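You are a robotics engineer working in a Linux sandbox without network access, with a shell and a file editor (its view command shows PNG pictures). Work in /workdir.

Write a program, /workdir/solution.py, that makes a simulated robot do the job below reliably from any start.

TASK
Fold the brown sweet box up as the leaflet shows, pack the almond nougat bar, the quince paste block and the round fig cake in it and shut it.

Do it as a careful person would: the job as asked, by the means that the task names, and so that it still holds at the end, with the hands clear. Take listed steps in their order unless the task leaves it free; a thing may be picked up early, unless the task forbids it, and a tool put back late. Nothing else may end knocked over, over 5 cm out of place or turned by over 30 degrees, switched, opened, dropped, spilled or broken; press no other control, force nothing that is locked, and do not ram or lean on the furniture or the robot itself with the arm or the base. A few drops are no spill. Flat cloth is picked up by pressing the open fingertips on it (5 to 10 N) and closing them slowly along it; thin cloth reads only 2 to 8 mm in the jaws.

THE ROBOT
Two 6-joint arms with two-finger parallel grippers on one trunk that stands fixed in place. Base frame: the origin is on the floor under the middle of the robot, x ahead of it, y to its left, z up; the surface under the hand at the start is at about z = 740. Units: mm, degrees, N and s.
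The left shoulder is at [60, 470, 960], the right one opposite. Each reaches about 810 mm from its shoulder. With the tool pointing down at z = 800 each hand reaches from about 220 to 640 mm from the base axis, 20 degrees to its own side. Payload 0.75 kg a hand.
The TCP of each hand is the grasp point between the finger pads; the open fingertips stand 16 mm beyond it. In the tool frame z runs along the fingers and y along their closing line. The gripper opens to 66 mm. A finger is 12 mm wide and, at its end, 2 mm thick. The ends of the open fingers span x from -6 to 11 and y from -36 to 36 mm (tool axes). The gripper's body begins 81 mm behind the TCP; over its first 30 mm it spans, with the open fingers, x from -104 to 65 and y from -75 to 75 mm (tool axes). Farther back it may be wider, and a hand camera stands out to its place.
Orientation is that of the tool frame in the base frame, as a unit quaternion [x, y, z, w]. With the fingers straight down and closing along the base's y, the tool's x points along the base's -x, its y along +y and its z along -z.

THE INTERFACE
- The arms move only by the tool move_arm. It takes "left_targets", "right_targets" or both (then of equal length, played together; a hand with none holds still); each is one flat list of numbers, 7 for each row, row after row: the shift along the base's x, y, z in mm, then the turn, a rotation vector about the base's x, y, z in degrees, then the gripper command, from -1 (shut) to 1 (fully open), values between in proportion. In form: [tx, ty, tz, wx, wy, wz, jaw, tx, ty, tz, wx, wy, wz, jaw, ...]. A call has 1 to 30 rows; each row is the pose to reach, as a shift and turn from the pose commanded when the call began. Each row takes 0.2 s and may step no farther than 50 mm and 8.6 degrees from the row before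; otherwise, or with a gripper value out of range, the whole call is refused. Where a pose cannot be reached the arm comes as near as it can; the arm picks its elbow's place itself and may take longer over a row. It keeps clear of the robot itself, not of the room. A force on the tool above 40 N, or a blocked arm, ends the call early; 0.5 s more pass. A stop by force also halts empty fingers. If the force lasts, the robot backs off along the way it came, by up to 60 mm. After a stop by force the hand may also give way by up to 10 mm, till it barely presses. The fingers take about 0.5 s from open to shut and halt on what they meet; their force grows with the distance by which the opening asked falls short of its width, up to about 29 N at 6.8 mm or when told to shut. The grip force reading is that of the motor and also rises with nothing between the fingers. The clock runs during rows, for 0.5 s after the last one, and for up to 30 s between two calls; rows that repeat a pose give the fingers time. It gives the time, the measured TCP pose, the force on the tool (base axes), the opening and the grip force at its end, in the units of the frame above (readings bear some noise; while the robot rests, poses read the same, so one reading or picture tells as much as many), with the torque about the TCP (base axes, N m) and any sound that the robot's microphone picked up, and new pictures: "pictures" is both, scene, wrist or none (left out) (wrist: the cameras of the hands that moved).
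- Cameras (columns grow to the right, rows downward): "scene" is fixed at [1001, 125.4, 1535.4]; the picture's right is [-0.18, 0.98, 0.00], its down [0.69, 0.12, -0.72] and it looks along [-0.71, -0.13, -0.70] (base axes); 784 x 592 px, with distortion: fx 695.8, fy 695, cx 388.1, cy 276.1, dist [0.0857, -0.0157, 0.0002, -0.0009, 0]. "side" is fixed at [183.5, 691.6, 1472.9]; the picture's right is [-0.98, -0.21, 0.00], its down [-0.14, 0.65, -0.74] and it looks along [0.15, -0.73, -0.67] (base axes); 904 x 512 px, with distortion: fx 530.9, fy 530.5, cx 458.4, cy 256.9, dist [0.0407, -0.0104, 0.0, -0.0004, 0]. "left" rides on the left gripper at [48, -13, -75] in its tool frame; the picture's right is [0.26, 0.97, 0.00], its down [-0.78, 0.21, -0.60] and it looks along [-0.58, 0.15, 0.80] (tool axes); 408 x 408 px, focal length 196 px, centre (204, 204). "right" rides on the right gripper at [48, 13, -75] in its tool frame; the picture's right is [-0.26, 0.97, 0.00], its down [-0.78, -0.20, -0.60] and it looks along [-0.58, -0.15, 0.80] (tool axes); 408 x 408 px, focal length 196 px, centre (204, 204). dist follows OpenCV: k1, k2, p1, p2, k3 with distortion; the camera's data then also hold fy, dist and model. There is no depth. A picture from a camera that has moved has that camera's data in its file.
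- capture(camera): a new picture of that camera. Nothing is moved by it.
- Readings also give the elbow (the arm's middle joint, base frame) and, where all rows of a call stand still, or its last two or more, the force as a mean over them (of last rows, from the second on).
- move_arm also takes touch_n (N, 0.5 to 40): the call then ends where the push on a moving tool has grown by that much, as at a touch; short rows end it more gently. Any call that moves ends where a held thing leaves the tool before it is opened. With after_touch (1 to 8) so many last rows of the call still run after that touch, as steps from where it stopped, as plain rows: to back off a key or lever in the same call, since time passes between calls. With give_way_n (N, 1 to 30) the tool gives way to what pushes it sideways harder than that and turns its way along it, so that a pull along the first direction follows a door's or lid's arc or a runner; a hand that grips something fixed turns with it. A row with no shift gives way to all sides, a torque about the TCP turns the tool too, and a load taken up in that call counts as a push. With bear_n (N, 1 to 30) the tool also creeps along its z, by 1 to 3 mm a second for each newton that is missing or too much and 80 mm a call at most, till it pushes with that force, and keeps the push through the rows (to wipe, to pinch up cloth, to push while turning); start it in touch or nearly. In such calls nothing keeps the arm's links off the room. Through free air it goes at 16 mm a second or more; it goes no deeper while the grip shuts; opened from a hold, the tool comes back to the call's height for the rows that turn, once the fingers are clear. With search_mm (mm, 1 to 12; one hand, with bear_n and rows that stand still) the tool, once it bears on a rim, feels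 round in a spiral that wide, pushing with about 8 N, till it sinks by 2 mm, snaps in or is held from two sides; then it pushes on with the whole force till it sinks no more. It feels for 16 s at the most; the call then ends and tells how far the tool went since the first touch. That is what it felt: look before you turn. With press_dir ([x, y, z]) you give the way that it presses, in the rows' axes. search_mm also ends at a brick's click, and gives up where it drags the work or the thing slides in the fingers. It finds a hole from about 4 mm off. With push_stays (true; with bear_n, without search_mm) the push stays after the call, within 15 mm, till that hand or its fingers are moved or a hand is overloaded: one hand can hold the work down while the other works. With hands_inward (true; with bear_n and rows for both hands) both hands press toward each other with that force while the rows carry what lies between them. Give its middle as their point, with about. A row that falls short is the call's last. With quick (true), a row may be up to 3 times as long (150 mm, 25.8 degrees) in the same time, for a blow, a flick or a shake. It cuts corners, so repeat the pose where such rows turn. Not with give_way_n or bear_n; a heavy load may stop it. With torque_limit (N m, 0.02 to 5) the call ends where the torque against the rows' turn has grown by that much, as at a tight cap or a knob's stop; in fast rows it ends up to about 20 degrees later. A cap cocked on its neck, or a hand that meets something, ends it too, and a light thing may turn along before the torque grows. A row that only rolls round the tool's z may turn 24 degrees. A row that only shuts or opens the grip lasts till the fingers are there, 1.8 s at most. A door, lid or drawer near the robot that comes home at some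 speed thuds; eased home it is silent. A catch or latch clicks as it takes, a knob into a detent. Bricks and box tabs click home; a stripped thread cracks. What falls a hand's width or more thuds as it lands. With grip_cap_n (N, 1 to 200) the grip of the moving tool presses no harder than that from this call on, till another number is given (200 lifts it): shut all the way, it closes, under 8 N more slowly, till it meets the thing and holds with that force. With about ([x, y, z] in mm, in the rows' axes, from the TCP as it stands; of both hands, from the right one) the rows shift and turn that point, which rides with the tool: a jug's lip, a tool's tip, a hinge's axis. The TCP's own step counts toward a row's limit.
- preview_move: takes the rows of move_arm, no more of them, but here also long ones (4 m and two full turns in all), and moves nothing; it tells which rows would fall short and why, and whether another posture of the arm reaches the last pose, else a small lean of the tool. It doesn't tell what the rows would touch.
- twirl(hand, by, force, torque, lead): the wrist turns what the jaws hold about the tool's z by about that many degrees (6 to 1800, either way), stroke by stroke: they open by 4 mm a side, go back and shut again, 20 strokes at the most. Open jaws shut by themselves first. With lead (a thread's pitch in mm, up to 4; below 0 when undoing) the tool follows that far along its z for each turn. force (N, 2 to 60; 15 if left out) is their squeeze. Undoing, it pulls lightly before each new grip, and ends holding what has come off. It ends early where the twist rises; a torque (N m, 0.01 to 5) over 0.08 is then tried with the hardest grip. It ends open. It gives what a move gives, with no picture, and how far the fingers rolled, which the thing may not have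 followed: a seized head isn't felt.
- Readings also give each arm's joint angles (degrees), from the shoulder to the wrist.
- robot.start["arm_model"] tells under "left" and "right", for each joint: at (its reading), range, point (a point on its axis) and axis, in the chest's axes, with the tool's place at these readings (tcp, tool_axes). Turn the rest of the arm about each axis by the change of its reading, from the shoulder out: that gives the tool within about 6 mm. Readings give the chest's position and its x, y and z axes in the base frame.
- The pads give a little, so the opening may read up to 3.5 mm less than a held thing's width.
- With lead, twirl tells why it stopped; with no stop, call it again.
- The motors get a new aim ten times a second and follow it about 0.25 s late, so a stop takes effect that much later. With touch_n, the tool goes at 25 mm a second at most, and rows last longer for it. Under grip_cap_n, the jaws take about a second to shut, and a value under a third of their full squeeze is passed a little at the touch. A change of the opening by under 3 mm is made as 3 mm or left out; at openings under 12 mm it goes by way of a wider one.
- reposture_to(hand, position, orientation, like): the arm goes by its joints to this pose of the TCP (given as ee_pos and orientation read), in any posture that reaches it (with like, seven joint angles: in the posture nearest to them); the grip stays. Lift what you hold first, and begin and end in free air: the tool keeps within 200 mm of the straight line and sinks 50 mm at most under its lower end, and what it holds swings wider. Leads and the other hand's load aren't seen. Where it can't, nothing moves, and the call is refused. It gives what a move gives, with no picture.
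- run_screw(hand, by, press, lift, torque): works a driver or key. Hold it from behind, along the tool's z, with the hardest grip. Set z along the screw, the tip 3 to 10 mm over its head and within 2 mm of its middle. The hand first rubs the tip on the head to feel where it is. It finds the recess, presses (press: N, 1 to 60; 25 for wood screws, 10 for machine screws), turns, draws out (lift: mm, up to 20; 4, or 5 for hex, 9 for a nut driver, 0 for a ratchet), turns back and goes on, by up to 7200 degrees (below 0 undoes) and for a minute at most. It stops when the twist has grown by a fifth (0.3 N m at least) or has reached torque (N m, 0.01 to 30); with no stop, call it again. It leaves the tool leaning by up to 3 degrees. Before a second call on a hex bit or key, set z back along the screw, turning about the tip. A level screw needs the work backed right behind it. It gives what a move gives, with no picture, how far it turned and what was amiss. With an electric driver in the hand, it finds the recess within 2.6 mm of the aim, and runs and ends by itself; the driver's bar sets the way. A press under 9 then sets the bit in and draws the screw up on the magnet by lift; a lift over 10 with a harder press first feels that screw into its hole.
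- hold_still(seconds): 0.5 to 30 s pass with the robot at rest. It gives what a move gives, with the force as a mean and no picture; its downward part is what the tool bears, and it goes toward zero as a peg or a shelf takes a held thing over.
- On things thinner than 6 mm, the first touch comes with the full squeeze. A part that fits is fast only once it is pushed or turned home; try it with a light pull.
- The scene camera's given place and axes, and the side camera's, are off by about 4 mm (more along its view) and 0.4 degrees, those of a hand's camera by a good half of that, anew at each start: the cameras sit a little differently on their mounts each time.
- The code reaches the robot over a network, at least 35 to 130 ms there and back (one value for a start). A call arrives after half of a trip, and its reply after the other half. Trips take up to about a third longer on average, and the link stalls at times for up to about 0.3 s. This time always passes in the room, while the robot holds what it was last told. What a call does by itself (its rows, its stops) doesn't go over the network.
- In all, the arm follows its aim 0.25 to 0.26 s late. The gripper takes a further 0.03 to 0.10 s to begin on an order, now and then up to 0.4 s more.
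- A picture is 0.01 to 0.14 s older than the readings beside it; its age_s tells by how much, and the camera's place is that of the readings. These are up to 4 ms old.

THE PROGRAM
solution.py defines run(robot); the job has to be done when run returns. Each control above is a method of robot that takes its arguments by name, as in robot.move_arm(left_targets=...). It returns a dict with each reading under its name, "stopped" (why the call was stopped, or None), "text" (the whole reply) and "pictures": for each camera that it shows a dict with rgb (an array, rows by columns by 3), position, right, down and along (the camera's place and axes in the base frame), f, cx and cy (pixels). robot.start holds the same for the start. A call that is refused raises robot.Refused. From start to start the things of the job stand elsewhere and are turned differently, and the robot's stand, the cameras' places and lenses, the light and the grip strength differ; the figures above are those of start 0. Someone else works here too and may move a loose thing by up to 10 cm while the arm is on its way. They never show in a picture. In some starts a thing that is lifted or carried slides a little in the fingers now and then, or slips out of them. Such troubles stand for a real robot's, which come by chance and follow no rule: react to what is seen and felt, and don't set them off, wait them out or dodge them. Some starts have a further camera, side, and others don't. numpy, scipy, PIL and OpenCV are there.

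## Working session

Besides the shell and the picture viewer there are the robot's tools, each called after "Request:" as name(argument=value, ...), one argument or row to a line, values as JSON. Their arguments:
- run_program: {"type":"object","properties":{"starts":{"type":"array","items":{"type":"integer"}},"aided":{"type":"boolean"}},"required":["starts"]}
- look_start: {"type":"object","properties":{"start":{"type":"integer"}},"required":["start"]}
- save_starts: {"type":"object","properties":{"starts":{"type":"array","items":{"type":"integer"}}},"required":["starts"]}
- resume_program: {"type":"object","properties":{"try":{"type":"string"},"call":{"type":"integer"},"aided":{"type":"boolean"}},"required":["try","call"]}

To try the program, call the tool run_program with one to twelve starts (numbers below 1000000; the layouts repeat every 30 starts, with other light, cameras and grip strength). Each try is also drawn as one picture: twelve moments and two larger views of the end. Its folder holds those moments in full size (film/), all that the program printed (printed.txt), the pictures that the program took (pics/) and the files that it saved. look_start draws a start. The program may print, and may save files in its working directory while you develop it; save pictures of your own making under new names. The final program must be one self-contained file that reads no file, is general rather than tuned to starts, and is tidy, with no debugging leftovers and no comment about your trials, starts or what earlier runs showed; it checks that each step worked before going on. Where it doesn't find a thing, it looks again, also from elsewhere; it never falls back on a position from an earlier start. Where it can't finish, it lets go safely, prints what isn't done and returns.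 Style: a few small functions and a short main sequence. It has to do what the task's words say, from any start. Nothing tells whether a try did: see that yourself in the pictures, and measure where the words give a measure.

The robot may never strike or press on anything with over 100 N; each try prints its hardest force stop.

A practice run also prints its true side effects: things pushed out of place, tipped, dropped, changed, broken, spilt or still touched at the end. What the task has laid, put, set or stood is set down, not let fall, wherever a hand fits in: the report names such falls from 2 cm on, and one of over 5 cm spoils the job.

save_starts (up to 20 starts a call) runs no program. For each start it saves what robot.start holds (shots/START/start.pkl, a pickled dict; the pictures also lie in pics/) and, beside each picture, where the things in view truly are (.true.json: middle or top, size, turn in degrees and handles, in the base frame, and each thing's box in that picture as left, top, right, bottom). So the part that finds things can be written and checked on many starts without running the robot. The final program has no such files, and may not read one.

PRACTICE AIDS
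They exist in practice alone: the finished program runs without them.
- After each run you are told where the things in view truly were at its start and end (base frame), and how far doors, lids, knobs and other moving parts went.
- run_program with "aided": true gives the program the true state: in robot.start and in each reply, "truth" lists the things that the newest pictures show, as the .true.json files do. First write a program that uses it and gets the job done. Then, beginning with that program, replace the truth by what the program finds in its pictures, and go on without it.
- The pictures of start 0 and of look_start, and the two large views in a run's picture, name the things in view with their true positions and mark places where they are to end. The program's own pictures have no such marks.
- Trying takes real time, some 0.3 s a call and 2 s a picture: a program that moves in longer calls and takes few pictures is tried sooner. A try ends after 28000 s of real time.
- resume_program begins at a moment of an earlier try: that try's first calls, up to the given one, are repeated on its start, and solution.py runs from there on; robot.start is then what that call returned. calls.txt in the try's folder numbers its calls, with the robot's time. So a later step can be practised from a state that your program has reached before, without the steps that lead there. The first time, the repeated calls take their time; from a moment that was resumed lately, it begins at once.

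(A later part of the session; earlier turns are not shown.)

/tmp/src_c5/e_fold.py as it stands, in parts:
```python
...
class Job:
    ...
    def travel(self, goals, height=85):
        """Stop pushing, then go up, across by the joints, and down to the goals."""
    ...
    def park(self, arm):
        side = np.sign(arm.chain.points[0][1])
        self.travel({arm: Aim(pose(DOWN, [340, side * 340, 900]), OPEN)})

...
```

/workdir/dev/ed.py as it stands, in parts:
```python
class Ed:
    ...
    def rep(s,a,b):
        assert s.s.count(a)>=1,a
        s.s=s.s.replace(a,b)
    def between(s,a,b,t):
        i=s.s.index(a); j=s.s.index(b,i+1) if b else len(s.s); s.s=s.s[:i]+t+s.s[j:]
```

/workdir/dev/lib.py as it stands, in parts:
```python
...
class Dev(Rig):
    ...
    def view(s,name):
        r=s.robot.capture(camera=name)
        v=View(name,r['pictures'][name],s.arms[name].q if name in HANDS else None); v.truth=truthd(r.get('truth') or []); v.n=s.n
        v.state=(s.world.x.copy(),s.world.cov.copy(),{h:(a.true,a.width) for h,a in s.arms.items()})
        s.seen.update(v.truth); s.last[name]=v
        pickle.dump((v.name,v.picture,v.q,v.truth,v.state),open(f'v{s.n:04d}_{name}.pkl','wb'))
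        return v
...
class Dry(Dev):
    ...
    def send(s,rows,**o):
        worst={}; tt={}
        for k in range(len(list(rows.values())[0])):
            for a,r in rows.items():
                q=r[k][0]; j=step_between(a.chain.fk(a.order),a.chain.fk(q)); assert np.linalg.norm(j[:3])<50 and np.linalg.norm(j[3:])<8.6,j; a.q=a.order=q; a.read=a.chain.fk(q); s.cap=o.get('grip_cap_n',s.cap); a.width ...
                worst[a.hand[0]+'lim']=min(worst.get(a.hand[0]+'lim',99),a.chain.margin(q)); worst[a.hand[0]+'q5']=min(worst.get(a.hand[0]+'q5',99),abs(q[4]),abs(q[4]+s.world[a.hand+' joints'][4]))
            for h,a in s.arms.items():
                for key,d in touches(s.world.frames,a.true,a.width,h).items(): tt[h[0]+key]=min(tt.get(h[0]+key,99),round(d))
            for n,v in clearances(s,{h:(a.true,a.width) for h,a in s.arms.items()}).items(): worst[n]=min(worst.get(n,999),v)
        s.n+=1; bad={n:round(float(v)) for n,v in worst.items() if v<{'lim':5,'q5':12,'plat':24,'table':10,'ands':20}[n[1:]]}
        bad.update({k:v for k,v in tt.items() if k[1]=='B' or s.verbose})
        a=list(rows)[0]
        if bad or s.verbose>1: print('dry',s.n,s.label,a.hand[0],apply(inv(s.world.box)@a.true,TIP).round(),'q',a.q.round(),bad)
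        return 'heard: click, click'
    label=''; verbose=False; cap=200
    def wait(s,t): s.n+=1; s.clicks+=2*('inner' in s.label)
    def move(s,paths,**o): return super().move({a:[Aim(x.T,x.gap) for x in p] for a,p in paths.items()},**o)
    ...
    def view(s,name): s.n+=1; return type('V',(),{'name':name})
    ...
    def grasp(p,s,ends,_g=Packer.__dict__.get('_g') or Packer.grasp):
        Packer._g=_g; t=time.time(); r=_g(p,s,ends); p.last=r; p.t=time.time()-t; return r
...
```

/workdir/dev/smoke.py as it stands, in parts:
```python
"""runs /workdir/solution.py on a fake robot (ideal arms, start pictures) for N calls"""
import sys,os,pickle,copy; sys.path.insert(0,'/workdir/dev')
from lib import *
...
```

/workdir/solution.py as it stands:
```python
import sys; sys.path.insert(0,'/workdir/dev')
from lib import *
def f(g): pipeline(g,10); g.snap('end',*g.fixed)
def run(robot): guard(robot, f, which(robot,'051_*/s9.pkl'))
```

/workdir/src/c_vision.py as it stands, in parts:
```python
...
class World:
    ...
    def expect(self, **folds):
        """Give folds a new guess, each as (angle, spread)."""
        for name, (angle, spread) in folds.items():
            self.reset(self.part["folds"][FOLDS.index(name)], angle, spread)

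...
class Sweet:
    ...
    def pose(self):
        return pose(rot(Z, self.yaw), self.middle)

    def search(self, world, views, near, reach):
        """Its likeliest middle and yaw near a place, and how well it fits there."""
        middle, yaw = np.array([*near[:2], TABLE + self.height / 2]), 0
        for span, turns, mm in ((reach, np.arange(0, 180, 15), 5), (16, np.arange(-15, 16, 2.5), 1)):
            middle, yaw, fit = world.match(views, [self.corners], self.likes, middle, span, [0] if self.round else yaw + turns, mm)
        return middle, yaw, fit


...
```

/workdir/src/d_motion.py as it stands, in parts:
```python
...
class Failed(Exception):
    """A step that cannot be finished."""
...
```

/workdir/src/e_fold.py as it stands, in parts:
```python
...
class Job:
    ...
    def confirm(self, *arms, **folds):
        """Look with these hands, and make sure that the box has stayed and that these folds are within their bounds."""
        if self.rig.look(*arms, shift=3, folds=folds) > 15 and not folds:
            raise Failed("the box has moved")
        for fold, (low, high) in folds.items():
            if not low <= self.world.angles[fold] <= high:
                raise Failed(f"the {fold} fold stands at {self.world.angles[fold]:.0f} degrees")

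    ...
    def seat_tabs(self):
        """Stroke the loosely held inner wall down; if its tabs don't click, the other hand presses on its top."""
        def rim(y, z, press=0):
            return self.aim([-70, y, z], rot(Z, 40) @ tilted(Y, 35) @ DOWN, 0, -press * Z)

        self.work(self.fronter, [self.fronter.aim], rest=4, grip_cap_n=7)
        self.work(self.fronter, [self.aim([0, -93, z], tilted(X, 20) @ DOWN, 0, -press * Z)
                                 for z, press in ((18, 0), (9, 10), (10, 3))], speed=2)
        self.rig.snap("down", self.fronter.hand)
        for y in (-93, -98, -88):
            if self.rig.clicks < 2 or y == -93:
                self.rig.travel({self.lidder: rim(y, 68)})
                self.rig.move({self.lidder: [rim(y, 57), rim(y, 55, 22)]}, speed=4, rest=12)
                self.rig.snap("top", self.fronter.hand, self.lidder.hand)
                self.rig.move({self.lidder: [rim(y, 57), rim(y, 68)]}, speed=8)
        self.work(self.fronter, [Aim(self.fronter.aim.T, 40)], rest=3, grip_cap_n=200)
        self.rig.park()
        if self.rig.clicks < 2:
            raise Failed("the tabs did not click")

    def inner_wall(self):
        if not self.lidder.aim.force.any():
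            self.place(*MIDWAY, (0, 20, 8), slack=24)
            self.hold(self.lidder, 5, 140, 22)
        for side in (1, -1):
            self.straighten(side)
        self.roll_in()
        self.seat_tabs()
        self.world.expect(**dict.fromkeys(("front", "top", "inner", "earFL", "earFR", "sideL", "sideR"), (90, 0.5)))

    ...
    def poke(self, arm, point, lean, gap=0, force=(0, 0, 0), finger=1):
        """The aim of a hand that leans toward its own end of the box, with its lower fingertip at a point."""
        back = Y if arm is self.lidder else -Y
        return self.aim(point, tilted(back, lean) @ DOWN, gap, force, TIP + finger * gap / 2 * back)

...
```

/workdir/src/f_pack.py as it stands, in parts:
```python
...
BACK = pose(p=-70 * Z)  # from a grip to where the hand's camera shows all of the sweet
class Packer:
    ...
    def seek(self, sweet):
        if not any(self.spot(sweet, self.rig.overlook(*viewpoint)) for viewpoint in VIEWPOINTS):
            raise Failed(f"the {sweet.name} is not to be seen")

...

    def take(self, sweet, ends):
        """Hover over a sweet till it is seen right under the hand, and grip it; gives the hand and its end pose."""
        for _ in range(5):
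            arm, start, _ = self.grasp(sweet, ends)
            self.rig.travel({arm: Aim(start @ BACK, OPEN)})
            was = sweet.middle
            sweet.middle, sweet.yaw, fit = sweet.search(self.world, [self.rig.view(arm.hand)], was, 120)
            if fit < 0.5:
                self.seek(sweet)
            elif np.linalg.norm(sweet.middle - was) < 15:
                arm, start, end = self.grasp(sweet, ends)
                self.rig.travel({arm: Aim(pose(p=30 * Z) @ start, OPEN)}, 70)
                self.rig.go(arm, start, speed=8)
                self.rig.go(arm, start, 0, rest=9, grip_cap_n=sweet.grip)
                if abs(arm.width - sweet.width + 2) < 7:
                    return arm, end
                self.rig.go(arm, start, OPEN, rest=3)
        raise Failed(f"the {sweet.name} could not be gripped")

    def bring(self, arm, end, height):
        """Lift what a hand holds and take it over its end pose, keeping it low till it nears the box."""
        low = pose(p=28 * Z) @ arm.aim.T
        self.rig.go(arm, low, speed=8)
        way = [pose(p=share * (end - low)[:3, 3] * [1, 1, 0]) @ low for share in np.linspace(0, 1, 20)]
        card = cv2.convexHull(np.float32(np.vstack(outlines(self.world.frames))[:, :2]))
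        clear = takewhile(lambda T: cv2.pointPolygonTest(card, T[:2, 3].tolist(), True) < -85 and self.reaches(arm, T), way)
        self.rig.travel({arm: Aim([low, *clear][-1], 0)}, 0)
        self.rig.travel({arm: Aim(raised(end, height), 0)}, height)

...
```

View /workdir/m1.png

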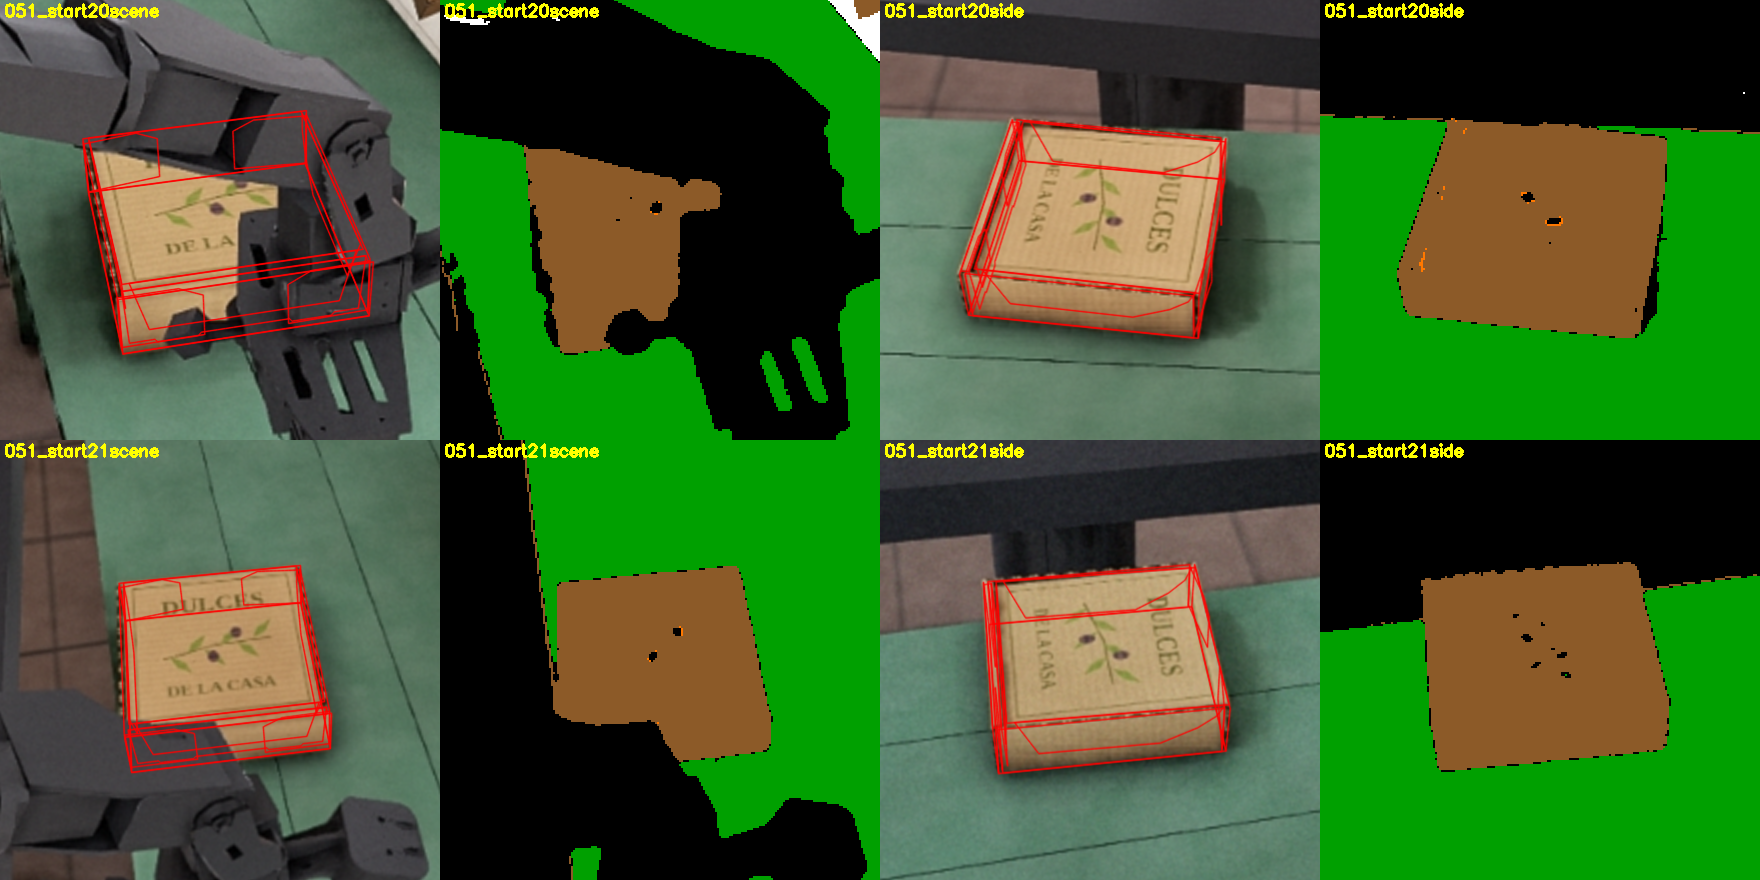

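```bash
cd /workdir && cp -r src /tmp/src_c9a && cat > /tmp/ed1.py <<'E'
import sys; sys.path.insert(0,'/workdir/dev')
from ed import Ed
with Ed('src/e_fold.py') as e:
    e.rep('''        self.rig.park()
        self.world.expect(back=(89, 1), lid=(90, 2), flap=(87, 1))
        self.confirm(lid=(85, 100))
''','''        self.rig.travel({H: self.poke(H, [0, 150, 115], 45, OPEN), F: Aim(F.home, OPEN)}, 110)
        self.world.expect(back=(89, 1), lid=(90, 2), flap=(87, 1), top=(90, 1), inner=(90, 1))
        self.confirm(H, lid=(84, 100))
        self.rig.park(H)
''')
    e.rep('''self.world.expect(**dict.fromkeys(("front", "top", "inner", "earFL", "earFR", "sideL", "sideR"), (90, 0.5)))''',
          '''self.world.expect(top=(85, 0.5), inner=(94, 0.5), **dict.fromkeys(("front", "earFL", "earFR", "sideL", "sideR"), (90, 0.5)))''')
with Ed('src/f_pack.py') as e:
    e.between('    def take(self','    def bring(self','''    def hover(self, arm, T, sweet, slack):
        """Look at a sweet from a pose over it; tells whether it still lies where it was last seen."""
        self.rig.travel({arm: Aim(T, OPEN)}, 75)
        was, heading = sweet.middle, sweet.yaw
        sweet.middle, sweet.yaw, fit = sweet.search(self.world, [self.rig.view(arm.hand)], was, 120)
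        if fit < 0.5:
            self.seek(sweet)
            return False
        return np.linalg.norm([*(sweet.middle - was), ((sweet.yaw - heading + 90) % 180 - 90) / 2]) < slack

    def take(self, sweet, ends):
        """Come down on a sweet in two stages, looking at it from each, and grip it; gives the hand and its end pose."""
        for _ in range(5):
            arm, start, _ = self.grasp(sweet, ends)
            if not self.hover(arm, start @ BACK, sweet, 15):
                continue
            arm, start, end = self.grasp(sweet, ends)
            if self.hover(arm, pose(p=28 * Z) @ start, sweet, 8):
                self.rig.go(arm, start, speed=8)
                self.rig.go(arm, start, 0, rest=9, grip_cap_n=sweet.grip)
                if abs(arm.width - sweet.width + 2) < 7:
                    return arm, end
                self.rig.go(arm, start, OPEN, rest=3)
        raise Failed(f"the {sweet.name} could not be gripped")

''')
with Ed('dev/lib.py') as e:
    e.rep("    def wait(s,t): s.n+=1; s.clicks+=2*('inner' in s.label)","    def wait(s,t): s.n+=1")
    e.rep("        return 'heard: click, click'","        s.clicks+=('inner' in s.label and s.cap==7 and len(rows)==1)")
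E
python /tmp/ed1.py
printf "import sys; sys.path.insert(0,'/workdir/dev')\nfrom lib import *\ndef run(robot): guard(robot, pipeline)\n" > solution.py; cp solution.py dev/stub.py
python dev/smoke.py 70 2 | tail -3; python dev/t_dry.py 0,0 0 9 | grep -v B:lid | cut -c1-200
```

```text
smoke ok 71

== 0 edge 134.0 154.0;  fig [471. 348.]->[520. 380.];  paste [ 409. -382.]->[ 410. -420.];  nougat [ 261. -377.]->[ 280. -440.] lean 15 t0.1;dry 331 folding the near wing r [88. 64. 33.] q [ 39.  39. 
dry ok 478

== 9 edge 202.0 206.0;  fig [516. 361.]->[520. 410.];  nougat [ 319. -450.]->[ 320. -500.];dry 317 folding the near wing l [-88.  64.  33.] q [ 39.  39.  92.  36.  30. 112.] {'lB:top': 5, 'lB:inner': 
dry ok 463
```

```bash
cd /workdir && sed -i 's/self.rig.travel({arm: Aim(T, OPEN)}, 75)/self.rig.travel({arm: Aim(T, OPEN)})/' src/f_pack.py && python dev/smoke.py 70 2 | tail -1
```

```text
smoke ok 71
```

Request:
run_program(
  starts=[5,14,15,23,25,50,54,81],
  aided=true,
)

```text
start 5: the program ran to its end; ended at 903 s after 501 calls; force stops 0; side effects: none; picture: runs/056_start5/film.png
truly, at the start (base frame, mm): brown sweet box middle [413.0, -74.0, 741.0], turned 30.0 degrees; almond nougat bar middle [388.0, -320.0, 750.0], turned 37.0 degrees; brown sweet box inside top [413.0, -72.0, 743.0], turned 30.0 degrees; quince paste block middle [673.0, -253.0, 751.0], turned 159.0 degrees; round fig cake middle [394.0, 382.0, 751.0], turned 34.0 degrees; brown sweet box left front ear middle [374.0, -239.0, 741.0], turned to -0.0 degrees (shut 90.0, open 0.0); brown sweet box inner wall middle [506.0, -231.0, 741.0], turned to -0.0 degrees (shut 90.0, open 0.0); brown sweet box wall top middle [491.0, -206.0, 741.0], turned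 to -0.0 degrees (shut 90.0, open 0.0); brown sweet box front wall middle [476.0, -180.0, 741.0], turned to -0.0 degrees (shut 90.0, open 0.0); brown sweet box lid middle [291.0, 134.0, 741.0], turned to -0.0 degrees (shut 90.0, open 0.0); brown sweet box left side middle [312.0, -133.0, 741.0], turned to 0.0 degrees (shut 90.0, open 0.0); brown sweet box back wall middle [351.0, 33.0, 741.0], turned to -0.0 degrees (shut 90.0, open 0.0); brown sweet box right lid wing middle [382.0, 192.0, 741.0], turned to 0.0 degrees (shut 90.0, open 0.0); brown sweet box right back ear middle [453.0, 92.0, 741.0], turned to 0.0 degrees (shut 90.0, open 0.0); brown sweet box right front ear middle [577.0, -119.0, 741.0], turned to -0.0 degrees (shut 90.0, open 0.0); brown sweet box left lid wing middle [196.0, 83.0, 741.0], turned to 0.0 degrees (shut 90.0, open 0.0)
truly, at the end (base frame, mm): brown sweet box wall top middle [368.0, -97.0, 795.0], turned to 90.2 degrees (shut 90.0, open 0.0); brown sweet box front wall middle [368.0, -100.0, 768.0], turned to 89.5 degrees (shut 90.0, open 0.0); brown sweet box inner wall middle [368.0, -93.0, 768.0], turned to 90.2 degrees (shut 90.0, open 0.0); brown sweet box back wall middle [369.0, 94.0, 768.0], turned to 88.4 degrees (shut 90.0, open 0.0); brown sweet box lid flap middle [368.0, -89.0, 767.0], turned to 85.4 degrees (shut 90.0, open 0.0); brown sweet box right back ear middle [431.0, 90.0, 768.0], turned to 89.5 degrees (shut 90.0, open 0.0); brown sweet box lid middle [369.0, 3.0, 792.0], turned to 93.2 degrees (shut 90.0, open 0.0); brown sweet box left side middle [277.0, -3.0, 768.0], turned to 89.5 degrees (shut 90.0, open 0.0); brown sweet box left lid wing middle [283.0, 1.0, 771.0], turned to 92.4 degrees (shut 90.0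, open 0.0); brown sweet box right side middle [460.0, -3.0, 768.0], turned to 90.0 degrees (shut 90.0, open 0.0); brown sweet box right lid wing middle [455.0, 0.0, 771.0], turned to 91.2 degrees (shut 90.0, open 0.0)
truly, parts that move: brown sweet box left front ear turns from 90 (shut) to 0 (open) degrees: -0 at the start, -60.9 to 135.5 on the way, 89.6 at the end; brown sweet box inner wall turns from 90 (shut) to 0 (open) degrees: -0 at the start, -0 to 110 on the way, 90.2 at the end; brown sweet box wall top turns from 90 (shut) to 0 (open) degrees: -0 at the start, -0 to 96.7 on the way, 90.2 at the end; brown sweet box front wall turns from 90 (shut) to 0 (open) degrees: -0 at the start, -0.1 to 93.7 on the way, 89.5 at the end; brown sweet box lid turns from 90 (shut) to 0 (open) degrees: -0 at the start, -1.7 to 93.2 on the way, 93.2 at the end; brown sweet box left side turns from 90 (shut) to 0 (open) degrees: 0 at the start, 0 to 155.5 on the way, 89.5 at the end; brown sweet box back wall turns from 90 (shut) to 0 (open) degrees: -0 at the start, -0.2 to 90.5 on the way, 88.4 at the end; brown sweet box right lid wing turns from 90 (shut) to 0 (open) degrees: 0 at the start, 0 to 157 on the way, 91.2 at the end

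start 14: the program ran to its end; ended at 894 s after 497 calls; force stops 0; side effects: none; picture: runs/056_start14/film.png
truly, at the start (base frame, mm): brown sweet box middle [473.0, -37.0, 741.0], turned 5.0 degrees; almond nougat bar middle [507.0, -387.0, 750.0], turned 5.0 degrees; brown sweet box inside top [473.0, -35.0, 743.0], turned 5.0 degrees; quince paste block middle [490.0, -277.0, 751.0], turned 175.0 degrees; round fig cake middle [459.0, 424.0, 751.0], turned -123.0 degrees; brown sweet box left back ear middle [344.0, 74.0, 741.0], turned to 0.0 degrees (shut 90.0, open 0.0); brown sweet box left lid wing middle [344.0, 197.0, 741.0], turned to 0.0 degrees (shut 90.0, open 0.0); brown sweet box back wall middle [462.0, 86.0, 741.0], turned to -0.0 degrees (shut 90.0, open 0.0); brown sweet box left front ear middle [367.0, -170.0, 741.0], turned to -0.0 degrees (shut 90.0, open 0.0); brown sweet box lid middle [451.0, 203.0, 741.0], turned to 0.0 degrees (shut 90.0, open 0.0); brown sweet box left side middle [355.0, -48.0, 741.0], turned to 0.0 degrees (shut 90.0, open 0.0); brown sweet box wall top middle [487.0, -190.0, 741.0], turned to -0.0 degrees (shut 90.0, open 0.0); brown sweet box inner wall middle [489.0, -219.0, 741.0], turned to -0.0 degrees (shut 90.0, open 0.0); brown sweet box front wall middle [484.0, -160.0, 741.0], turned to -0.0 degrees (shut 90.0, open 0.0); brown sweet box lid flap middle [441.0, 316.0, 741.0], turned to 0.0 degrees (shut 90.0, open 0.0); brown sweet box right back ear middle [580.0, 96.0, 741.0], turned to 0.0 degrees (shut 90.0, open 0.0)
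truly, at the end (base frame, mm): brown sweet box wall top middle [358.0, -96.0, 795.0], turned to 90.1 degrees (shut 90.0, open 0.0); brown sweet box back wall middle [361.0, 94.0, 768.0], turned to 88.5 degrees (shut 90.0, open 0.0); brown sweet box front wall middle [358.0, -100.0, 768.0], turned to 89.5 degrees (shut 90.0, open 0.0); brown sweet box inner wall middle [358.0, -93.0, 768.0], turned to 90.2 degrees (shut 90.0, open 0.0); brown sweet box lid flap middle [358.0, -89.0, 766.0], turned to 85.2 degrees (shut 90.0, open 0.0); brown sweet box lid middle [360.0, 4.0, 791.0], turned to 93.5 degrees (shut 90.0, open 0.0); brown sweet box left lid wing middle [273.0, 2.0, 770.0], turned to 92.4 degrees (shut 90.0, open 0.0); brown sweet box left side middle [268.0, -1.0, 768.0], turned to 89.5 degrees (shut 90.0, open 0.0); brown sweet box right side middle [451.0, -4.0, 768.0], turned to 89.6 degrees (shut 90.0, open 0.0)
truly, parts that move: brown sweet box left back ear turns from 90 (shut) to 0 (open) degrees: 0 at the start, -59.9 to 146.6 on the way, 89.5 at the end; brown sweet box left lid wing turns from 90 (shut) to 0 (open) degrees: 0 at the start, 0 to 158.1 on the way, 92.4 at the end; brown sweet box back wall turns from 90 (shut) to 0 (open) degrees: -0 at the start, -0.2 to 90.5 on the way, 88.5 at the end; brown sweet box left front ear turns from 90 (shut) to 0 (open) degrees: -0 at the start, -60 to 135.2 on the way, 89.6 at the end; brown sweet box lid turns from 90 (shut) to 0 (open) degrees: 0 at the start, -1.4 to 93.5 on the way, 93.5 at the end; brown sweet box left side turns from 90 (shut) to 0 (open) degrees: 0 at the start, 0 to 155.3 on the way, 89.5 at the end; brown sweet box wall top turns from 90 (shut) to 0 (open) degrees: -0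 at the start, -0.1 to 97.1 on the way, 90.1 at the end; brown sweet box inner wall turns from 90 (shut) to 0 (open) degrees: -0 at the start, -0 to 111.7 on the way, 90.2 at the end

start 15: the program ran to its end; ended at 867 s after 458 calls; force stops 0; side effects: none; picture: runs/056_start15/film.png
truly, at the start (base frame, mm): brown sweet box middle [432.0, -50.0, 741.0], turned 25.0 degrees; almond nougat bar middle [422.0, -521.0, 750.0], turned 8.0 degrees; brown sweet box inside top [431.0, -48.0, 743.0], turned 25.0 degrees; quince paste block middle [643.0, -291.0, 751.0], turned 7.0 degrees; round fig cake middle [301.0, 453.0, 751.0], turned 123.0 degrees; brown sweet box back wall middle [380.0, 62.0, 741.0], turned to -0.0 degrees (shut 90.0, open 0.0); brown sweet box left back ear middle [273.0, 11.0, 741.0], turned to 0.0 degrees (shut 90.0, open 0.0); brown sweet box lid middle [329.0, 168.0, 741.0], turned to 0.0 degrees (shut 90.0, open 0.0); brown sweet box left front ear middle [378.0, -211.0, 741.0], turned to -0.0 degrees (shut 90.0, open 0.0); brown sweet box right back ear middle [487.0, 111.0, 741.0], turned to 0.0 degrees (shut 90.0, open 0.0); brown sweet box left lid wing middle [230.0, 126.0, 741.0], turned to 0.0 degrees (shut 90.0, open 0.0); brown sweet box left side middle [325.0, -100.0, 741.0], turned to 0.0 degrees (shut 90.0, open 0.0); brown sweet box inner wall middle [510.0, -215.0, 741.0], turned to -0.0 degrees (shut 90.0, open 0.0); brown sweet box right lid wing middle [425.0, 218.0, 741.0], turned to 0.0 degrees (shut 90.0, open 0.0); brown sweet box wall top middle [497.0, -188.0, 741.0], turned to -0.0 degrees (shut 90.0, open 0.0); brown sweet box right side middle [539.0, 0.0, 741.0], turned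 to 0.0 degrees (shut 90.0, open 0.0)
truly, at the end (base frame, mm): brown sweet box wall top middle [366.0, -98.0, 795.0], turned to 88.7 degrees (shut 90.0, open 0.0); brown sweet box back wall middle [367.0, 93.0, 768.0], turned to 88.9 degrees (shut 90.0, open 0.0); brown sweet box front wall middle [366.0, -101.0, 768.0], turned to 89.5 degrees (shut 90.0, open 0.0); brown sweet box inner wall middle [366.0, -94.0, 769.0], turned to 91.7 degrees (shut 90.0, open 0.0); brown sweet box lid middle [367.0, 2.0, 792.0], turned to 92.5 degrees (shut 90.0, open 0.0); brown sweet box left lid wing middle [281.0, -1.0, 771.0], turned to 92.8 degrees (shut 90.0, open 0.0); brown sweet box left side middle [275.0, -4.0, 768.0], turned to 89.4 degrees (shut 90.0, open 0.0); brown sweet box right side middle [458.0, -4.0, 768.0], turned to 89.8 degrees (shut 90.0, open 0.0)
truly, parts that move: brown sweet box back wall turns from 90 (shut) to 0 (open) degrees: -0 at the start, -0.3 to 90.5 on the way, 88.9 at the end; brown sweet box left back ear turns from 90 (shut) to 0 (open) degrees: 0 at the start, -60.1 to 146.8 on the way, 89.5 at the end; brown sweet box lid turns from 90 (shut) to 0 (open) degrees: 0 at the start, -1.5 to 92.5 on the way, 92.5 at the end; brown sweet box left front ear turns from 90 (shut) to 0 (open) degrees: -0 at the start, -60.1 to 136.2 on the way, 89.6 at the end; brown sweet box right back ear turns from 90 (shut) to 0 (open) degrees: 0 at the start, -72.4 to 148.6 on the way, 89.6 at the end; brown sweet box left lid wing turns from 90 (shut) to 0 (open) degrees: 0 at the start, 0 to 158.5 on the way, 92.8 at the end; brown sweet box left side turns from 90 (shut) to 0 (open) degrees: 0 at the start, 0 to 155.3 on the way, 89.4 at the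 end; brown sweet box inner wall turns from 90 (shut) to 0 (open) degrees: -0 at the start, -0 to 111.9 on the way, 91.7 at the end

start 23: the program ran to its end; ended at 927 s after 520 calls; force stops 0; side effects: none; picture: runs/056_start23/film.png
truly, at the start (base frame, mm): brown sweet box middle [438.0, -31.0, 741.0], turned 22.0 degrees; almond nougat bar middle [489.0, -357.0, 750.0], turned 108.0 degrees; brown sweet box inside top [437.0, -29.0, 743.0], turned 22.0 degrees; quince paste block middle [618.0, -396.0, 751.0], turned -47.0 degrees; round fig cake middle [546.0, 406.0, 751.0], turned -28.0 degrees; brown sweet box back wall middle [391.0, 83.0, 741.0], turned to -0.0 degrees (shut 90.0, open 0.0); brown sweet box lid middle [346.0, 192.0, 741.0], turned to 0.0 degrees (shut 90.0, open 0.0); brown sweet box left lid wing middle [245.0, 154.0, 741.0], turned to 0.0 degrees (shut 90.0, open 0.0); brown sweet box left back ear middle [282.0, 37.0, 741.0], turned to 0.0 degrees (shut 90.0, open 0.0); brown sweet box right lid wing middle [444.0, 236.0, 741.0], turned to 0.0 degrees (shut 90.0, open 0.0); brown sweet box right back ear middle [500.0, 127.0, 741.0], turned to 0.0 degrees (shut 90.0, open 0.0); brown sweet box lid flap middle [303.0, 297.0, 741.0], turned to 0.0 degrees (shut 90.0, open 0.0); brown sweet box left front ear middle [376.0, -189.0, 741.0], turned to -0.0 degrees (shut 90.0, open 0.0); brown sweet box left side middle [329.0, -76.0, 741.0], turned to 0.0 degrees (shut 90.0, open 0.0); brown sweet box right side middle [547.0, 14.0, 741.0], turned to 0.0 degrees (shut 90.0, open 0.0); brown sweet box front wall middle [485.0, -145.0, 741.0], turned to -0.0 degrees (shut 90.0, open 0.0)
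truly, at the end (base frame, mm): brown sweet box middle [367.0, 1.0, 741.0], turned -1.0 degrees; almond nougat bar middle [401.0, 4.0, 753.0], turned 90.0 degrees; brown sweet box inside top [367.0, 2.0, 743.0], turned -1.0 degrees; quince paste block middle [335.0, -29.0, 754.0], turned -90.0 degrees; round fig cake middle [335.0, 50.0, 754.0], turned -30.0 degrees; brown sweet box lid flap middle [371.0, 354.0, 749.0], turned to 21.1 degrees (shut 90.0, open 0.0); brown sweet box left lid wing middle [284.0, 246.0, 762.0], turned to 92.8 degrees (shut 90.0, open 0.0); brown sweet box lid middle [370.0, 242.0, 742.0], turned to -0.1 degrees (shut 90.0, open 0.0); brown sweet box right lid wing middle [455.0, 244.0, 762.0], turned to 93.8 degrees (shut 90.0, open 0.0); brown sweet box back wall middle [368.0, 124.0, 742.0], turned to 0.1 degrees (shut 90.0, open 0.0); brown sweet box wall top middle [366.0, -93.0, 795.0], turned to 85.4 degrees (shut 90.0, open 0.0); brown sweet box left back ear middle [306.0, 97.0, 768.0], turned to 84.2 degrees (shut 90.0, open 0.0); brown sweet box front wall middle [366.0, -96.0, 768.0], turned to 89.5 degrees (shut 90.0, open 0.0); brown sweet box inner wall middle [366.0, -89.0, 769.0], turned to 93.8 degrees (shut 90.0, open 0.0); brown sweet box right back ear middle [430.0, 96.0, 768.0], turned to 84.6 degrees (shut 90.0, open 0.0); brown sweet box left side middle [275.0, 2.0, 768.0], turned to 90.3 degrees (shut 90.0, open 0.0)
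truly, parts that move: brown sweet box back wall turns from 90 (shut) to 0 (open) degrees: -0 at the start, -0.1 to 90.5 on the way, 0.1 at the end; brown sweet box lid turns from 90 (shut) to 0 (open) degrees: 0 at the start, -0.8 to 15.9 on the way, -0.1 at the end; brown sweet box left lid wing turns from 90 (shut) to 0 (open) degrees: 0 at the start, 0 to 158.8 on the way, 92.8 at the end; brown sweet box left back ear turns from 90 (shut) to 0 (open) degrees: 0 at the start, -63.5 to 148.5 on the way, 84.2 at the end; brown sweet box right lid wing turns from 90 (shut) to 0 (open) degrees: 0 at the start, 0 to 160.8 on the way, 93.8 at the end; brown sweet box right back ear turns from 90 (shut) to 0 (open) degrees: 0 at the start, -73.1 to 148.9 on the way, 84.6 at the end; brown sweet box lid flap turns from 90 (shut) to 0 (open) degrees: 0 at the start, 0 to 117.8 on the way, 21.1 at the end; brown sweet box left front ear turns from 90 (shut) to 0 (open) degrees: -0 at the start, -63.6 to 138 on the way, 89.6 at the end
NOT DONE shutting the lid

start 25: the program ran to its end; ended at 931 s after 513 calls; force stops 0; side effects: none; picture: runs/056_start25/film.png
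truly, at the start (base frame, mm): brown sweet box middle [428.0, -77.0, 741.0], turned 43.0 degrees; almond nougat bar middle [350.0, -329.0, 750.0], turned -170.0 degrees; brown sweet box inside top [427.0, -76.0, 743.0], turned 43.0 degrees; quince paste block middle [608.0, -306.0, 751.0], turned 27.0 degrees; round fig cake middle [484.0, 477.0, 751.0], turned 124.0 degrees; brown sweet box lid middle [263.0, 99.0, 741.0], turned to 0.0 degrees (shut 90.0, open 0.0); brown sweet box right lid wing middle [340.0, 176.0, 741.0], turned to 0.0 degrees (shut 90.0, open 0.0); brown sweet box back wall middle [344.0, 13.0, 741.0], turned to -0.0 degrees (shut 90.0, open 0.0); brown sweet box right back ear middle [431.0, 93.0, 741.0], turned to 0.0 degrees (shut 90.0, open 0.0); brown sweet box left side middle [342.0, -158.0, 741.0], turned to 0.0 degrees (shut 90.0, open 0.0); brown sweet box left front ear middle [426.0, -247.0, 741.0], turned to -0.0 degrees (shut 90.0, open 0.0); brown sweet box lid flap middle [186.0, 182.0, 741.0], turned to 0.0 degrees (shut 90.0, open 0.0); brown sweet box left lid wing middle [182.0, 28.0, 741.0], turned to 0.0 degrees (shut 90.0, open 0.0); brown sweet box left back ear middle [258.0, -68.0, 741.0], turned to 0.0 degrees (shut 90.0, open 0.0); brown sweet box front wall middle [513.0, -167.0, 741.0], turned to -0.0 degrees (shut 90.0, open 0.0); brown sweet box right side middle [514.0, 4.0, 741.0], turned to 0.0 degrees (shut 90.0, open 0.0)
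truly, at the end (base frame, mm): brown sweet box wall top middle [368.0, -87.0, 795.0], turned to 88.3 degrees (shut 90.0, open 0.0); brown sweet box back wall middle [371.0, 104.0, 768.0], turned to 87.7 degrees (shut 90.0, open 0.0); brown sweet box front wall middle [368.0, -90.0, 768.0], turned to 89.5 degrees (shut 90.0, open 0.0); brown sweet box inner wall middle [368.0, -83.0, 769.0], turned to 92.2 degrees (shut 90.0, open 0.0); brown sweet box lid middle [370.0, 14.0, 792.0], turned to 93.8 degrees (shut 90.0, open 0.0); brown sweet box left lid wing middle [284.0, 12.0, 771.0], turned to 93.7 degrees (shut 90.0, open 0.0); brown sweet box left side middle [279.0, 8.0, 768.0], turned to 91.0 degrees (shut 90.0, open 0.0); brown sweet box right lid wing middle [455.0, 10.0, 771.0], turned to 94.9 degrees (shut 90.0, open 0.0); brown sweet box right side middle [461.0, 5.0, 768.0], turned to 89.6 degrees (shut 90.0, open 0.0)
truly, parts that move: brown sweet box lid turns from 90 (shut) to 0 (open) degrees: 0 at the start, -0.9 to 93.8 on the way, 93.8 at the end; brown sweet box right lid wing turns from 90 (shut) to 0 (open) degrees: 0 at the start, 0 to 163.9 on the way, 94.9 at the end; brown sweet box back wall turns from 90 (shut) to 0 (open) degrees: -0 at the start, -0.7 to 90.5 on the way, 87.7 at the end; brown sweet box right back ear turns from 90 (shut) to 0 (open) degrees: 0 at the start, -71.2 to 148.5 on the way, 89.5 at the end; brown sweet box left side turns from 90 (shut) to 0 (open) degrees: 0 at the start, 0 to 152.3 on the way, 91 at the end; brown sweet box left front ear turns from 90 (shut) to 0 (open) degrees: -0 at the start, -49.7 to 137.3 on the way, 89.6 at the end; brown sweet box lid flap turns from 90 (shut) to 0 (open) degrees: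 0 at the start, 0 to 116.9 on the way, 84.6 at the end; brown sweet box left lid wing turns from 90 (shut) to 0 (open) degrees: 0 at the start, 0 to 160.6 on the way, 93.7 at the end

start 50: the program ran to its end; ended at 906 s after 509 calls; force stops 0; side effects: none; picture: runs/056_start50/film.png
truly, at the start (base frame, mm): brown sweet box middle [409.0, -35.0, 741.0], turned 10.0 degrees; almond nougat bar middle [432.0, -392.0, 750.0], turned -83.0 degrees; brown sweet box inside top [409.0, -34.0, 743.0], turned 10.0 degrees; quince paste block middle [612.0, -188.0, 751.0], turned -129.0 degrees; round fig cake middle [505.0, 531.0, 751.0], turned 71.0 degrees; brown sweet box left front ear middle [315.0, -177.0, 741.0], turned to -0.0 degrees (shut 90.0, open 0.0); brown sweet box back wall middle [387.0, 86.0, 741.0], turned to -0.0 degrees (shut 90.0, open 0.0); brown sweet box wall top middle [436.0, -186.0, 741.0], turned to -0.0 degrees (shut 90.0, open 0.0); brown sweet box inner wall middle [442.0, -215.0, 741.0], turned to -0.0 degrees (shut 90.0, open 0.0); brown sweet box front wall middle [431.0, -157.0, 741.0], turned to -0.0 degrees (shut 90.0, open 0.0); brown sweet box left back ear middle [271.0, 64.0, 741.0], turned to 0.0 degrees (shut 90.0, open 0.0); brown sweet box lid middle [365.0, 202.0, 741.0], turned to 0.0 degrees (shut 90.0, open 0.0); brown sweet box left lid wing middle [258.0, 186.0, 741.0], turned to 0.0 degrees (shut 90.0, open 0.0); brown sweet box left side middle [293.0, -57.0, 741.0], turned to 0.0 degrees (shut 90.0, open 0.0); brown sweet box right back ear middle [503.0, 106.0, 741.0], turned to 0.0 degrees (shut 90.0, open 0.0); brown sweet box right lid wing middle [471.0, 225.0, 741.0],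 turned to 0.0 degrees (shut 90.0, open 0.0)
truly, at the end (base frame, mm): brown sweet box wall top middle [372.0, -98.0, 795.0], turned to 88.5 degrees (shut 90.0, open 0.0); brown sweet box front wall middle [372.0, -101.0, 768.0], turned to 89.5 degrees (shut 90.0, open 0.0); brown sweet box back wall middle [374.0, 94.0, 768.0], turned to 87.7 degrees (shut 90.0, open 0.0); brown sweet box inner wall middle [372.0, -94.0, 769.0], turned to 91.9 degrees (shut 90.0, open 0.0); brown sweet box left back ear middle [312.0, 90.0, 768.0], turned to 89.5 degrees (shut 90.0, open 0.0); brown sweet box right back ear middle [437.0, 89.0, 768.0], turned to 89.5 degrees (shut 90.0, open 0.0); brown sweet box lid middle [373.0, 3.0, 792.0], turned to 93.7 degrees (shut 90.0, open 0.0); brown sweet box left lid wing middle [287.0, 1.0, 771.0], turned to 91.6 degrees (shut 90.0, open 0.0); brown sweet box left side middle [282.0, -3.0, 768.0], turned to 89.8 degrees (shut 90.0, open 0.0); sweet box leaflet middle [720.0, 205.0, 873.0], turned -83.0 degrees; brown sweet box right side middle [465.0, -5.0, 768.0], turned to 89.9 degrees (shut 90.0, open 0.0); brown sweet box right lid wing middle [460.0, -1.0, 771.0], turned to 91.5 degrees (shut 90.0, open 0.0)
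truly, parts that move: brown sweet box left front ear turns from 90 (shut) to 0 (open) degrees: -0 at the start, -53.7 to 135.1 on the way, 89.6 at the end; brown sweet box back wall turns from 90 (shut) to 0 (open) degrees: -0 at the start, -0.3 to 90.5 on the way, 87.7 at the end; brown sweet box wall top turns from 90 (shut) to 0 (open) degrees: -0 at the start, -0 to 96.5 on the way, 88.5 at the end; brown sweet box inner wall turns from 90 (shut) to 0 (open) degrees: -0 at the start, -0 to 111.7 on the way, 91.9 at the end; brown sweet box front wall turns from 90 (shut) to 0 (open) degrees: -0 at the start, -0.6 to 93.3 on the way, 89.5 at the end; brown sweet box left back ear turns from 90 (shut) to 0 (open) degrees: 0 at the start, -53.6 to 152.6 on the way, 89.5 at the end; brown sweet box lid turns from 90 (shut) to 0 (open) degrees: 0 at the start, -1.5 to 93.7 on the way, 93.7 at the end; brown sweet box left lid wing turns from 90 (shut) to 0 (open) degrees: 0 at the start, 0 to 157.5 on the way, 91.6 at the end

start 54: the program ran to its end; ended at 820 s after 463 calls; force stops 0; side effects: none; picture: runs/056_start54/film.png
truly, at the start (base frame, mm): brown sweet box middle [420.0, -120.0, 741.0], turned 16.0 degrees; almond nougat bar middle [293.0, -434.0, 750.0], turned -43.0 degrees; brown sweet box inside top [419.0, -119.0, 743.0], turned 16.0 degrees; quince paste block middle [531.0, -468.0, 751.0], turned -63.0 degrees; round fig cake middle [497.0, 317.0, 751.0], turned -134.0 degrees; brown sweet box left back ear middle [272.0, -36.0, 741.0], turned to 0.0 degrees (shut 90.0, open 0.0); brown sweet box back wall middle [385.0, -2.0, 741.0], turned to -0.0 degrees (shut 90.0, open 0.0); brown sweet box left lid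 wing middle [247.0, 84.0, 741.0], turned to 0.0 degrees (shut 90.0, open 0.0); brown sweet box lid middle [352.0, 111.0, 741.0], turned to 0.0 degrees (shut 90.0, open 0.0); brown sweet box left side middle [306.0, -154.0, 741.0], turned to 0.0 degrees (shut 90.0, open 0.0); brown sweet box left front ear middle [341.0, -271.0, 741.0], turned to -0.0 degrees (shut 90.0, open 0.0); brown sweet box wall top middle [463.0, -267.0, 741.0], turned to -0.0 degrees (shut 90.0, open 0.0); brown sweet box inner wall middle [471.0, -296.0, 741.0], turned to -0.0 degrees (shut 90.0, open 0.0); brown sweet box right back ear middle [498.0, 30.0, 741.0], turned to 0.0 degrees (shut 90.0, open 0.0); brown sweet box front wall middle [454.0, -239.0, 741.0], turned to -0.0 degrees (shut 90.0, open 0.0); brown sweet box right lid wing middle [454.0, 145.0, 741.0], turned to 0.0 degrees (shut 90.0, open 0.0)
truly, at the end (base frame, mm): brown sweet box wall top middle [369.0, -98.0, 795.0], turned to 90.1 degrees (shut 90.0, open 0.0); brown sweet box front wall middle [369.0, -102.0, 768.0], turned to 89.5 degrees (shut 90.0, open 0.0); brown sweet box inner wall middle [369.0, -95.0, 768.0], turned to 90.3 degrees (shut 90.0, open 0.0); brown sweet box back wall middle [365.0, 92.0, 768.0], turned to 89.6 degrees (shut 90.0, open 0.0); brown sweet box lid middle [367.0, 0.0, 792.0], turned to 91.7 degrees (shut 90.0, open 0.0); brown sweet box left lid wing middle [281.0, -5.0, 771.0], turned to 92.6 degrees (shut 90.0, open 0.0); brown sweet box left side middle [275.0, -7.0, 768.0], turned to 89.4 degrees (shut 90.0, open 0.0); brown sweet box right lid wing middle [452.0, -1.0, 772.0], turned to 94.5 degrees (shut 90.0, open 0.0); brown sweet box right side middle [459.0, -3.0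, 768.0], turned to 89.8 degrees (shut 90.0, open 0.0)
truly, parts that move: brown sweet box left back ear turns from 90 (shut) to 0 (open) degrees: 0 at the start, -59.3 to 146.1 on the way, 89.6 at the end; brown sweet box back wall turns from 90 (shut) to 0 (open) degrees: -0 at the start, -0.3 to 90.5 on the way, 89.6 at the end; brown sweet box left lid wing turns from 90 (shut) to 0 (open) degrees: 0 at the start, 0 to 158.4 on the way, 92.6 at the end; brown sweet box lid turns from 90 (shut) to 0 (open) degrees: 0 at the start, -1.4 to 91.7 on the way, 91.7 at the end; brown sweet box left side turns from 90 (shut) to 0 (open) degrees: 0 at the start, 0 to 155.1 on the way, 89.4 at the end; brown sweet box left front ear turns from 90 (shut) to 0 (open) degrees: -0 at the start, -59.3 to 134.9 on the way, 89.6 at the end; brown sweet box wall top turns from 90 (shut) to 0 (open) degrees: -0 at the start, -0 to 96.4 on the way, 90.1 at the end; brown sweet box inner wall turns from 90 (shut) to 0 (open) degrees: -0 at the start, -0 to 111 on the way, 90.3 at the end

start 81: the program ran to its end; ended at 941 s after 498 calls; force stops 0; side effects: none; picture: runs/056_start81/film.png
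truly, at the start (base frame, mm): brown sweet box middle [418.0, -1.0, 741.0], turned -4.0 degrees; almond nougat bar middle [517.0, -385.0, 750.0], turned -14.0 degrees; brown sweet box inside top [418.0, 0.0, 743.0], turned -4.0 degrees; quince paste block middle [371.0, -318.0, 751.0], turned 105.0 degrees; round fig cake middle [506.0, 466.0, 751.0], turned -151.0 degrees; brown sweet box left back ear middle [309.0, 129.0, 741.0], turned to 0.0 degrees (shut 90.0, open 0.0); brown sweet box back wall middle [427.0, 122.0, 741.0], turned to -0.0 degrees (shut 90.0, open 0.0); brown sweet box left side middle [300.0, 7.0, 741.0], turned to 0.0 degrees (shut 90.0, open 0.0); brown sweet box left lid wing middle [327.0, 250.0, 741.0], turned to 0.0 degrees (shut 90.0, open 0.0); brown sweet box lid middle [435.0, 239.0, 741.0], turned to 0.0 degrees (shut 90.0, open 0.0); brown sweet box left front ear middle [292.0, -116.0, 741.0], turned to -0.0 degrees (shut 90.0, open 0.0); brown sweet box right back ear middle [544.0, 113.0, 741.0], turned to 0.0 degrees (shut 90.0, open 0.0); brown sweet box wall top middle [407.0, -154.0, 741.0], turned to -0.0 degrees (shut 90.0, open 0.0); brown sweet box inner wall middle [405.0, -184.0, 741.0], turned to -0.0 degrees (shut 90.0, open 0.0); brown sweet box right side middle [536.0, -10.0, 741.0], turned to 0.0 degrees (shut 90.0, open 0.0); brown sweet box front wall middle [410.0, -124.0, 741.0], turned to -0.0 degrees (shut 90.0, open 0.0)
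truly, at the end (base frame, mm): brown sweet box wall top middle [373.0, -98.0, 794.0], turned to 90.6 degrees (shut 90.0, open 0.0); brown sweet box front wall middle [373.0, -101.0, 768.0], turned to 89.5 degrees (shut 90.0, open 0.0); brown sweet box back wall middle [378.0, 94.0, 768.0], turned to 87.8 degrees (shut 90.0, open 0.0); brown sweet box inner wall middle [373.0, -94.0, 768.0], turned to 89.9 degrees (shut 90.0, open 0.0); brown sweet box lid middle [376.0, 3.0, 791.0], turned to 94.3 degrees (shut 90.0, open 0.0); brown sweet box left lid wing middle [290.0, 2.0, 770.0], turned to 92.8 degrees (shut 90.0, open 0.0); brown sweet box left side middle [284.0, -2.0, 768.0], turned to 89.9 degrees (shut 90.0, open 0.0); brown sweet box right lid wing middle [461.0, -2.0, 770.0], turned to 94.7 degrees (shut 90.0, open 0.0); brown sweet box right side middle [467.0, -6.0, 768.0], turned to 90.8 degrees (shut 90.0, open 0.0)
truly, parts that move: brown sweet box left back ear turns from 90 (shut) to 0 (open) degrees: 0 at the start, -58 to 152.6 on the way, 89.5 at the end; brown sweet box back wall turns from 90 (shut) to 0 (open) degrees: -0 at the start, -0.2 to 90.5 on the way, 87.8 at the end; brown sweet box left side turns from 90 (shut) to 0 (open) degrees: 0 at the start, 0 to 154.7 on the way, 89.9 at the end; brown sweet box left lid wing turns from 90 (shut) to 0 (open) degrees: 0 at the start, 0 to 158.7 on the way, 92.8 at the end; brown sweet box lid turns from 90 (shut) to 0 (open) degrees: 0 at the start, -3.2 to 94.3 on the way, 94.3 at the end; brown sweet box left front ear turns from 90 (shut) to 0 (open) degrees: -0 at the start, -58.1 to 137.1 on the way, 89.6 at the end; brown sweet box right back ear turns from 90 (shut) to 0 (open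) degrees: 0 at the start, -73.1 to 152 on the way, 89.5 at the end; brown sweet box wall top turns from 90 (shut) to 0 (open) degrees: -0 at the start, -0 to 96.8 on the way, 90.6 at the end
```

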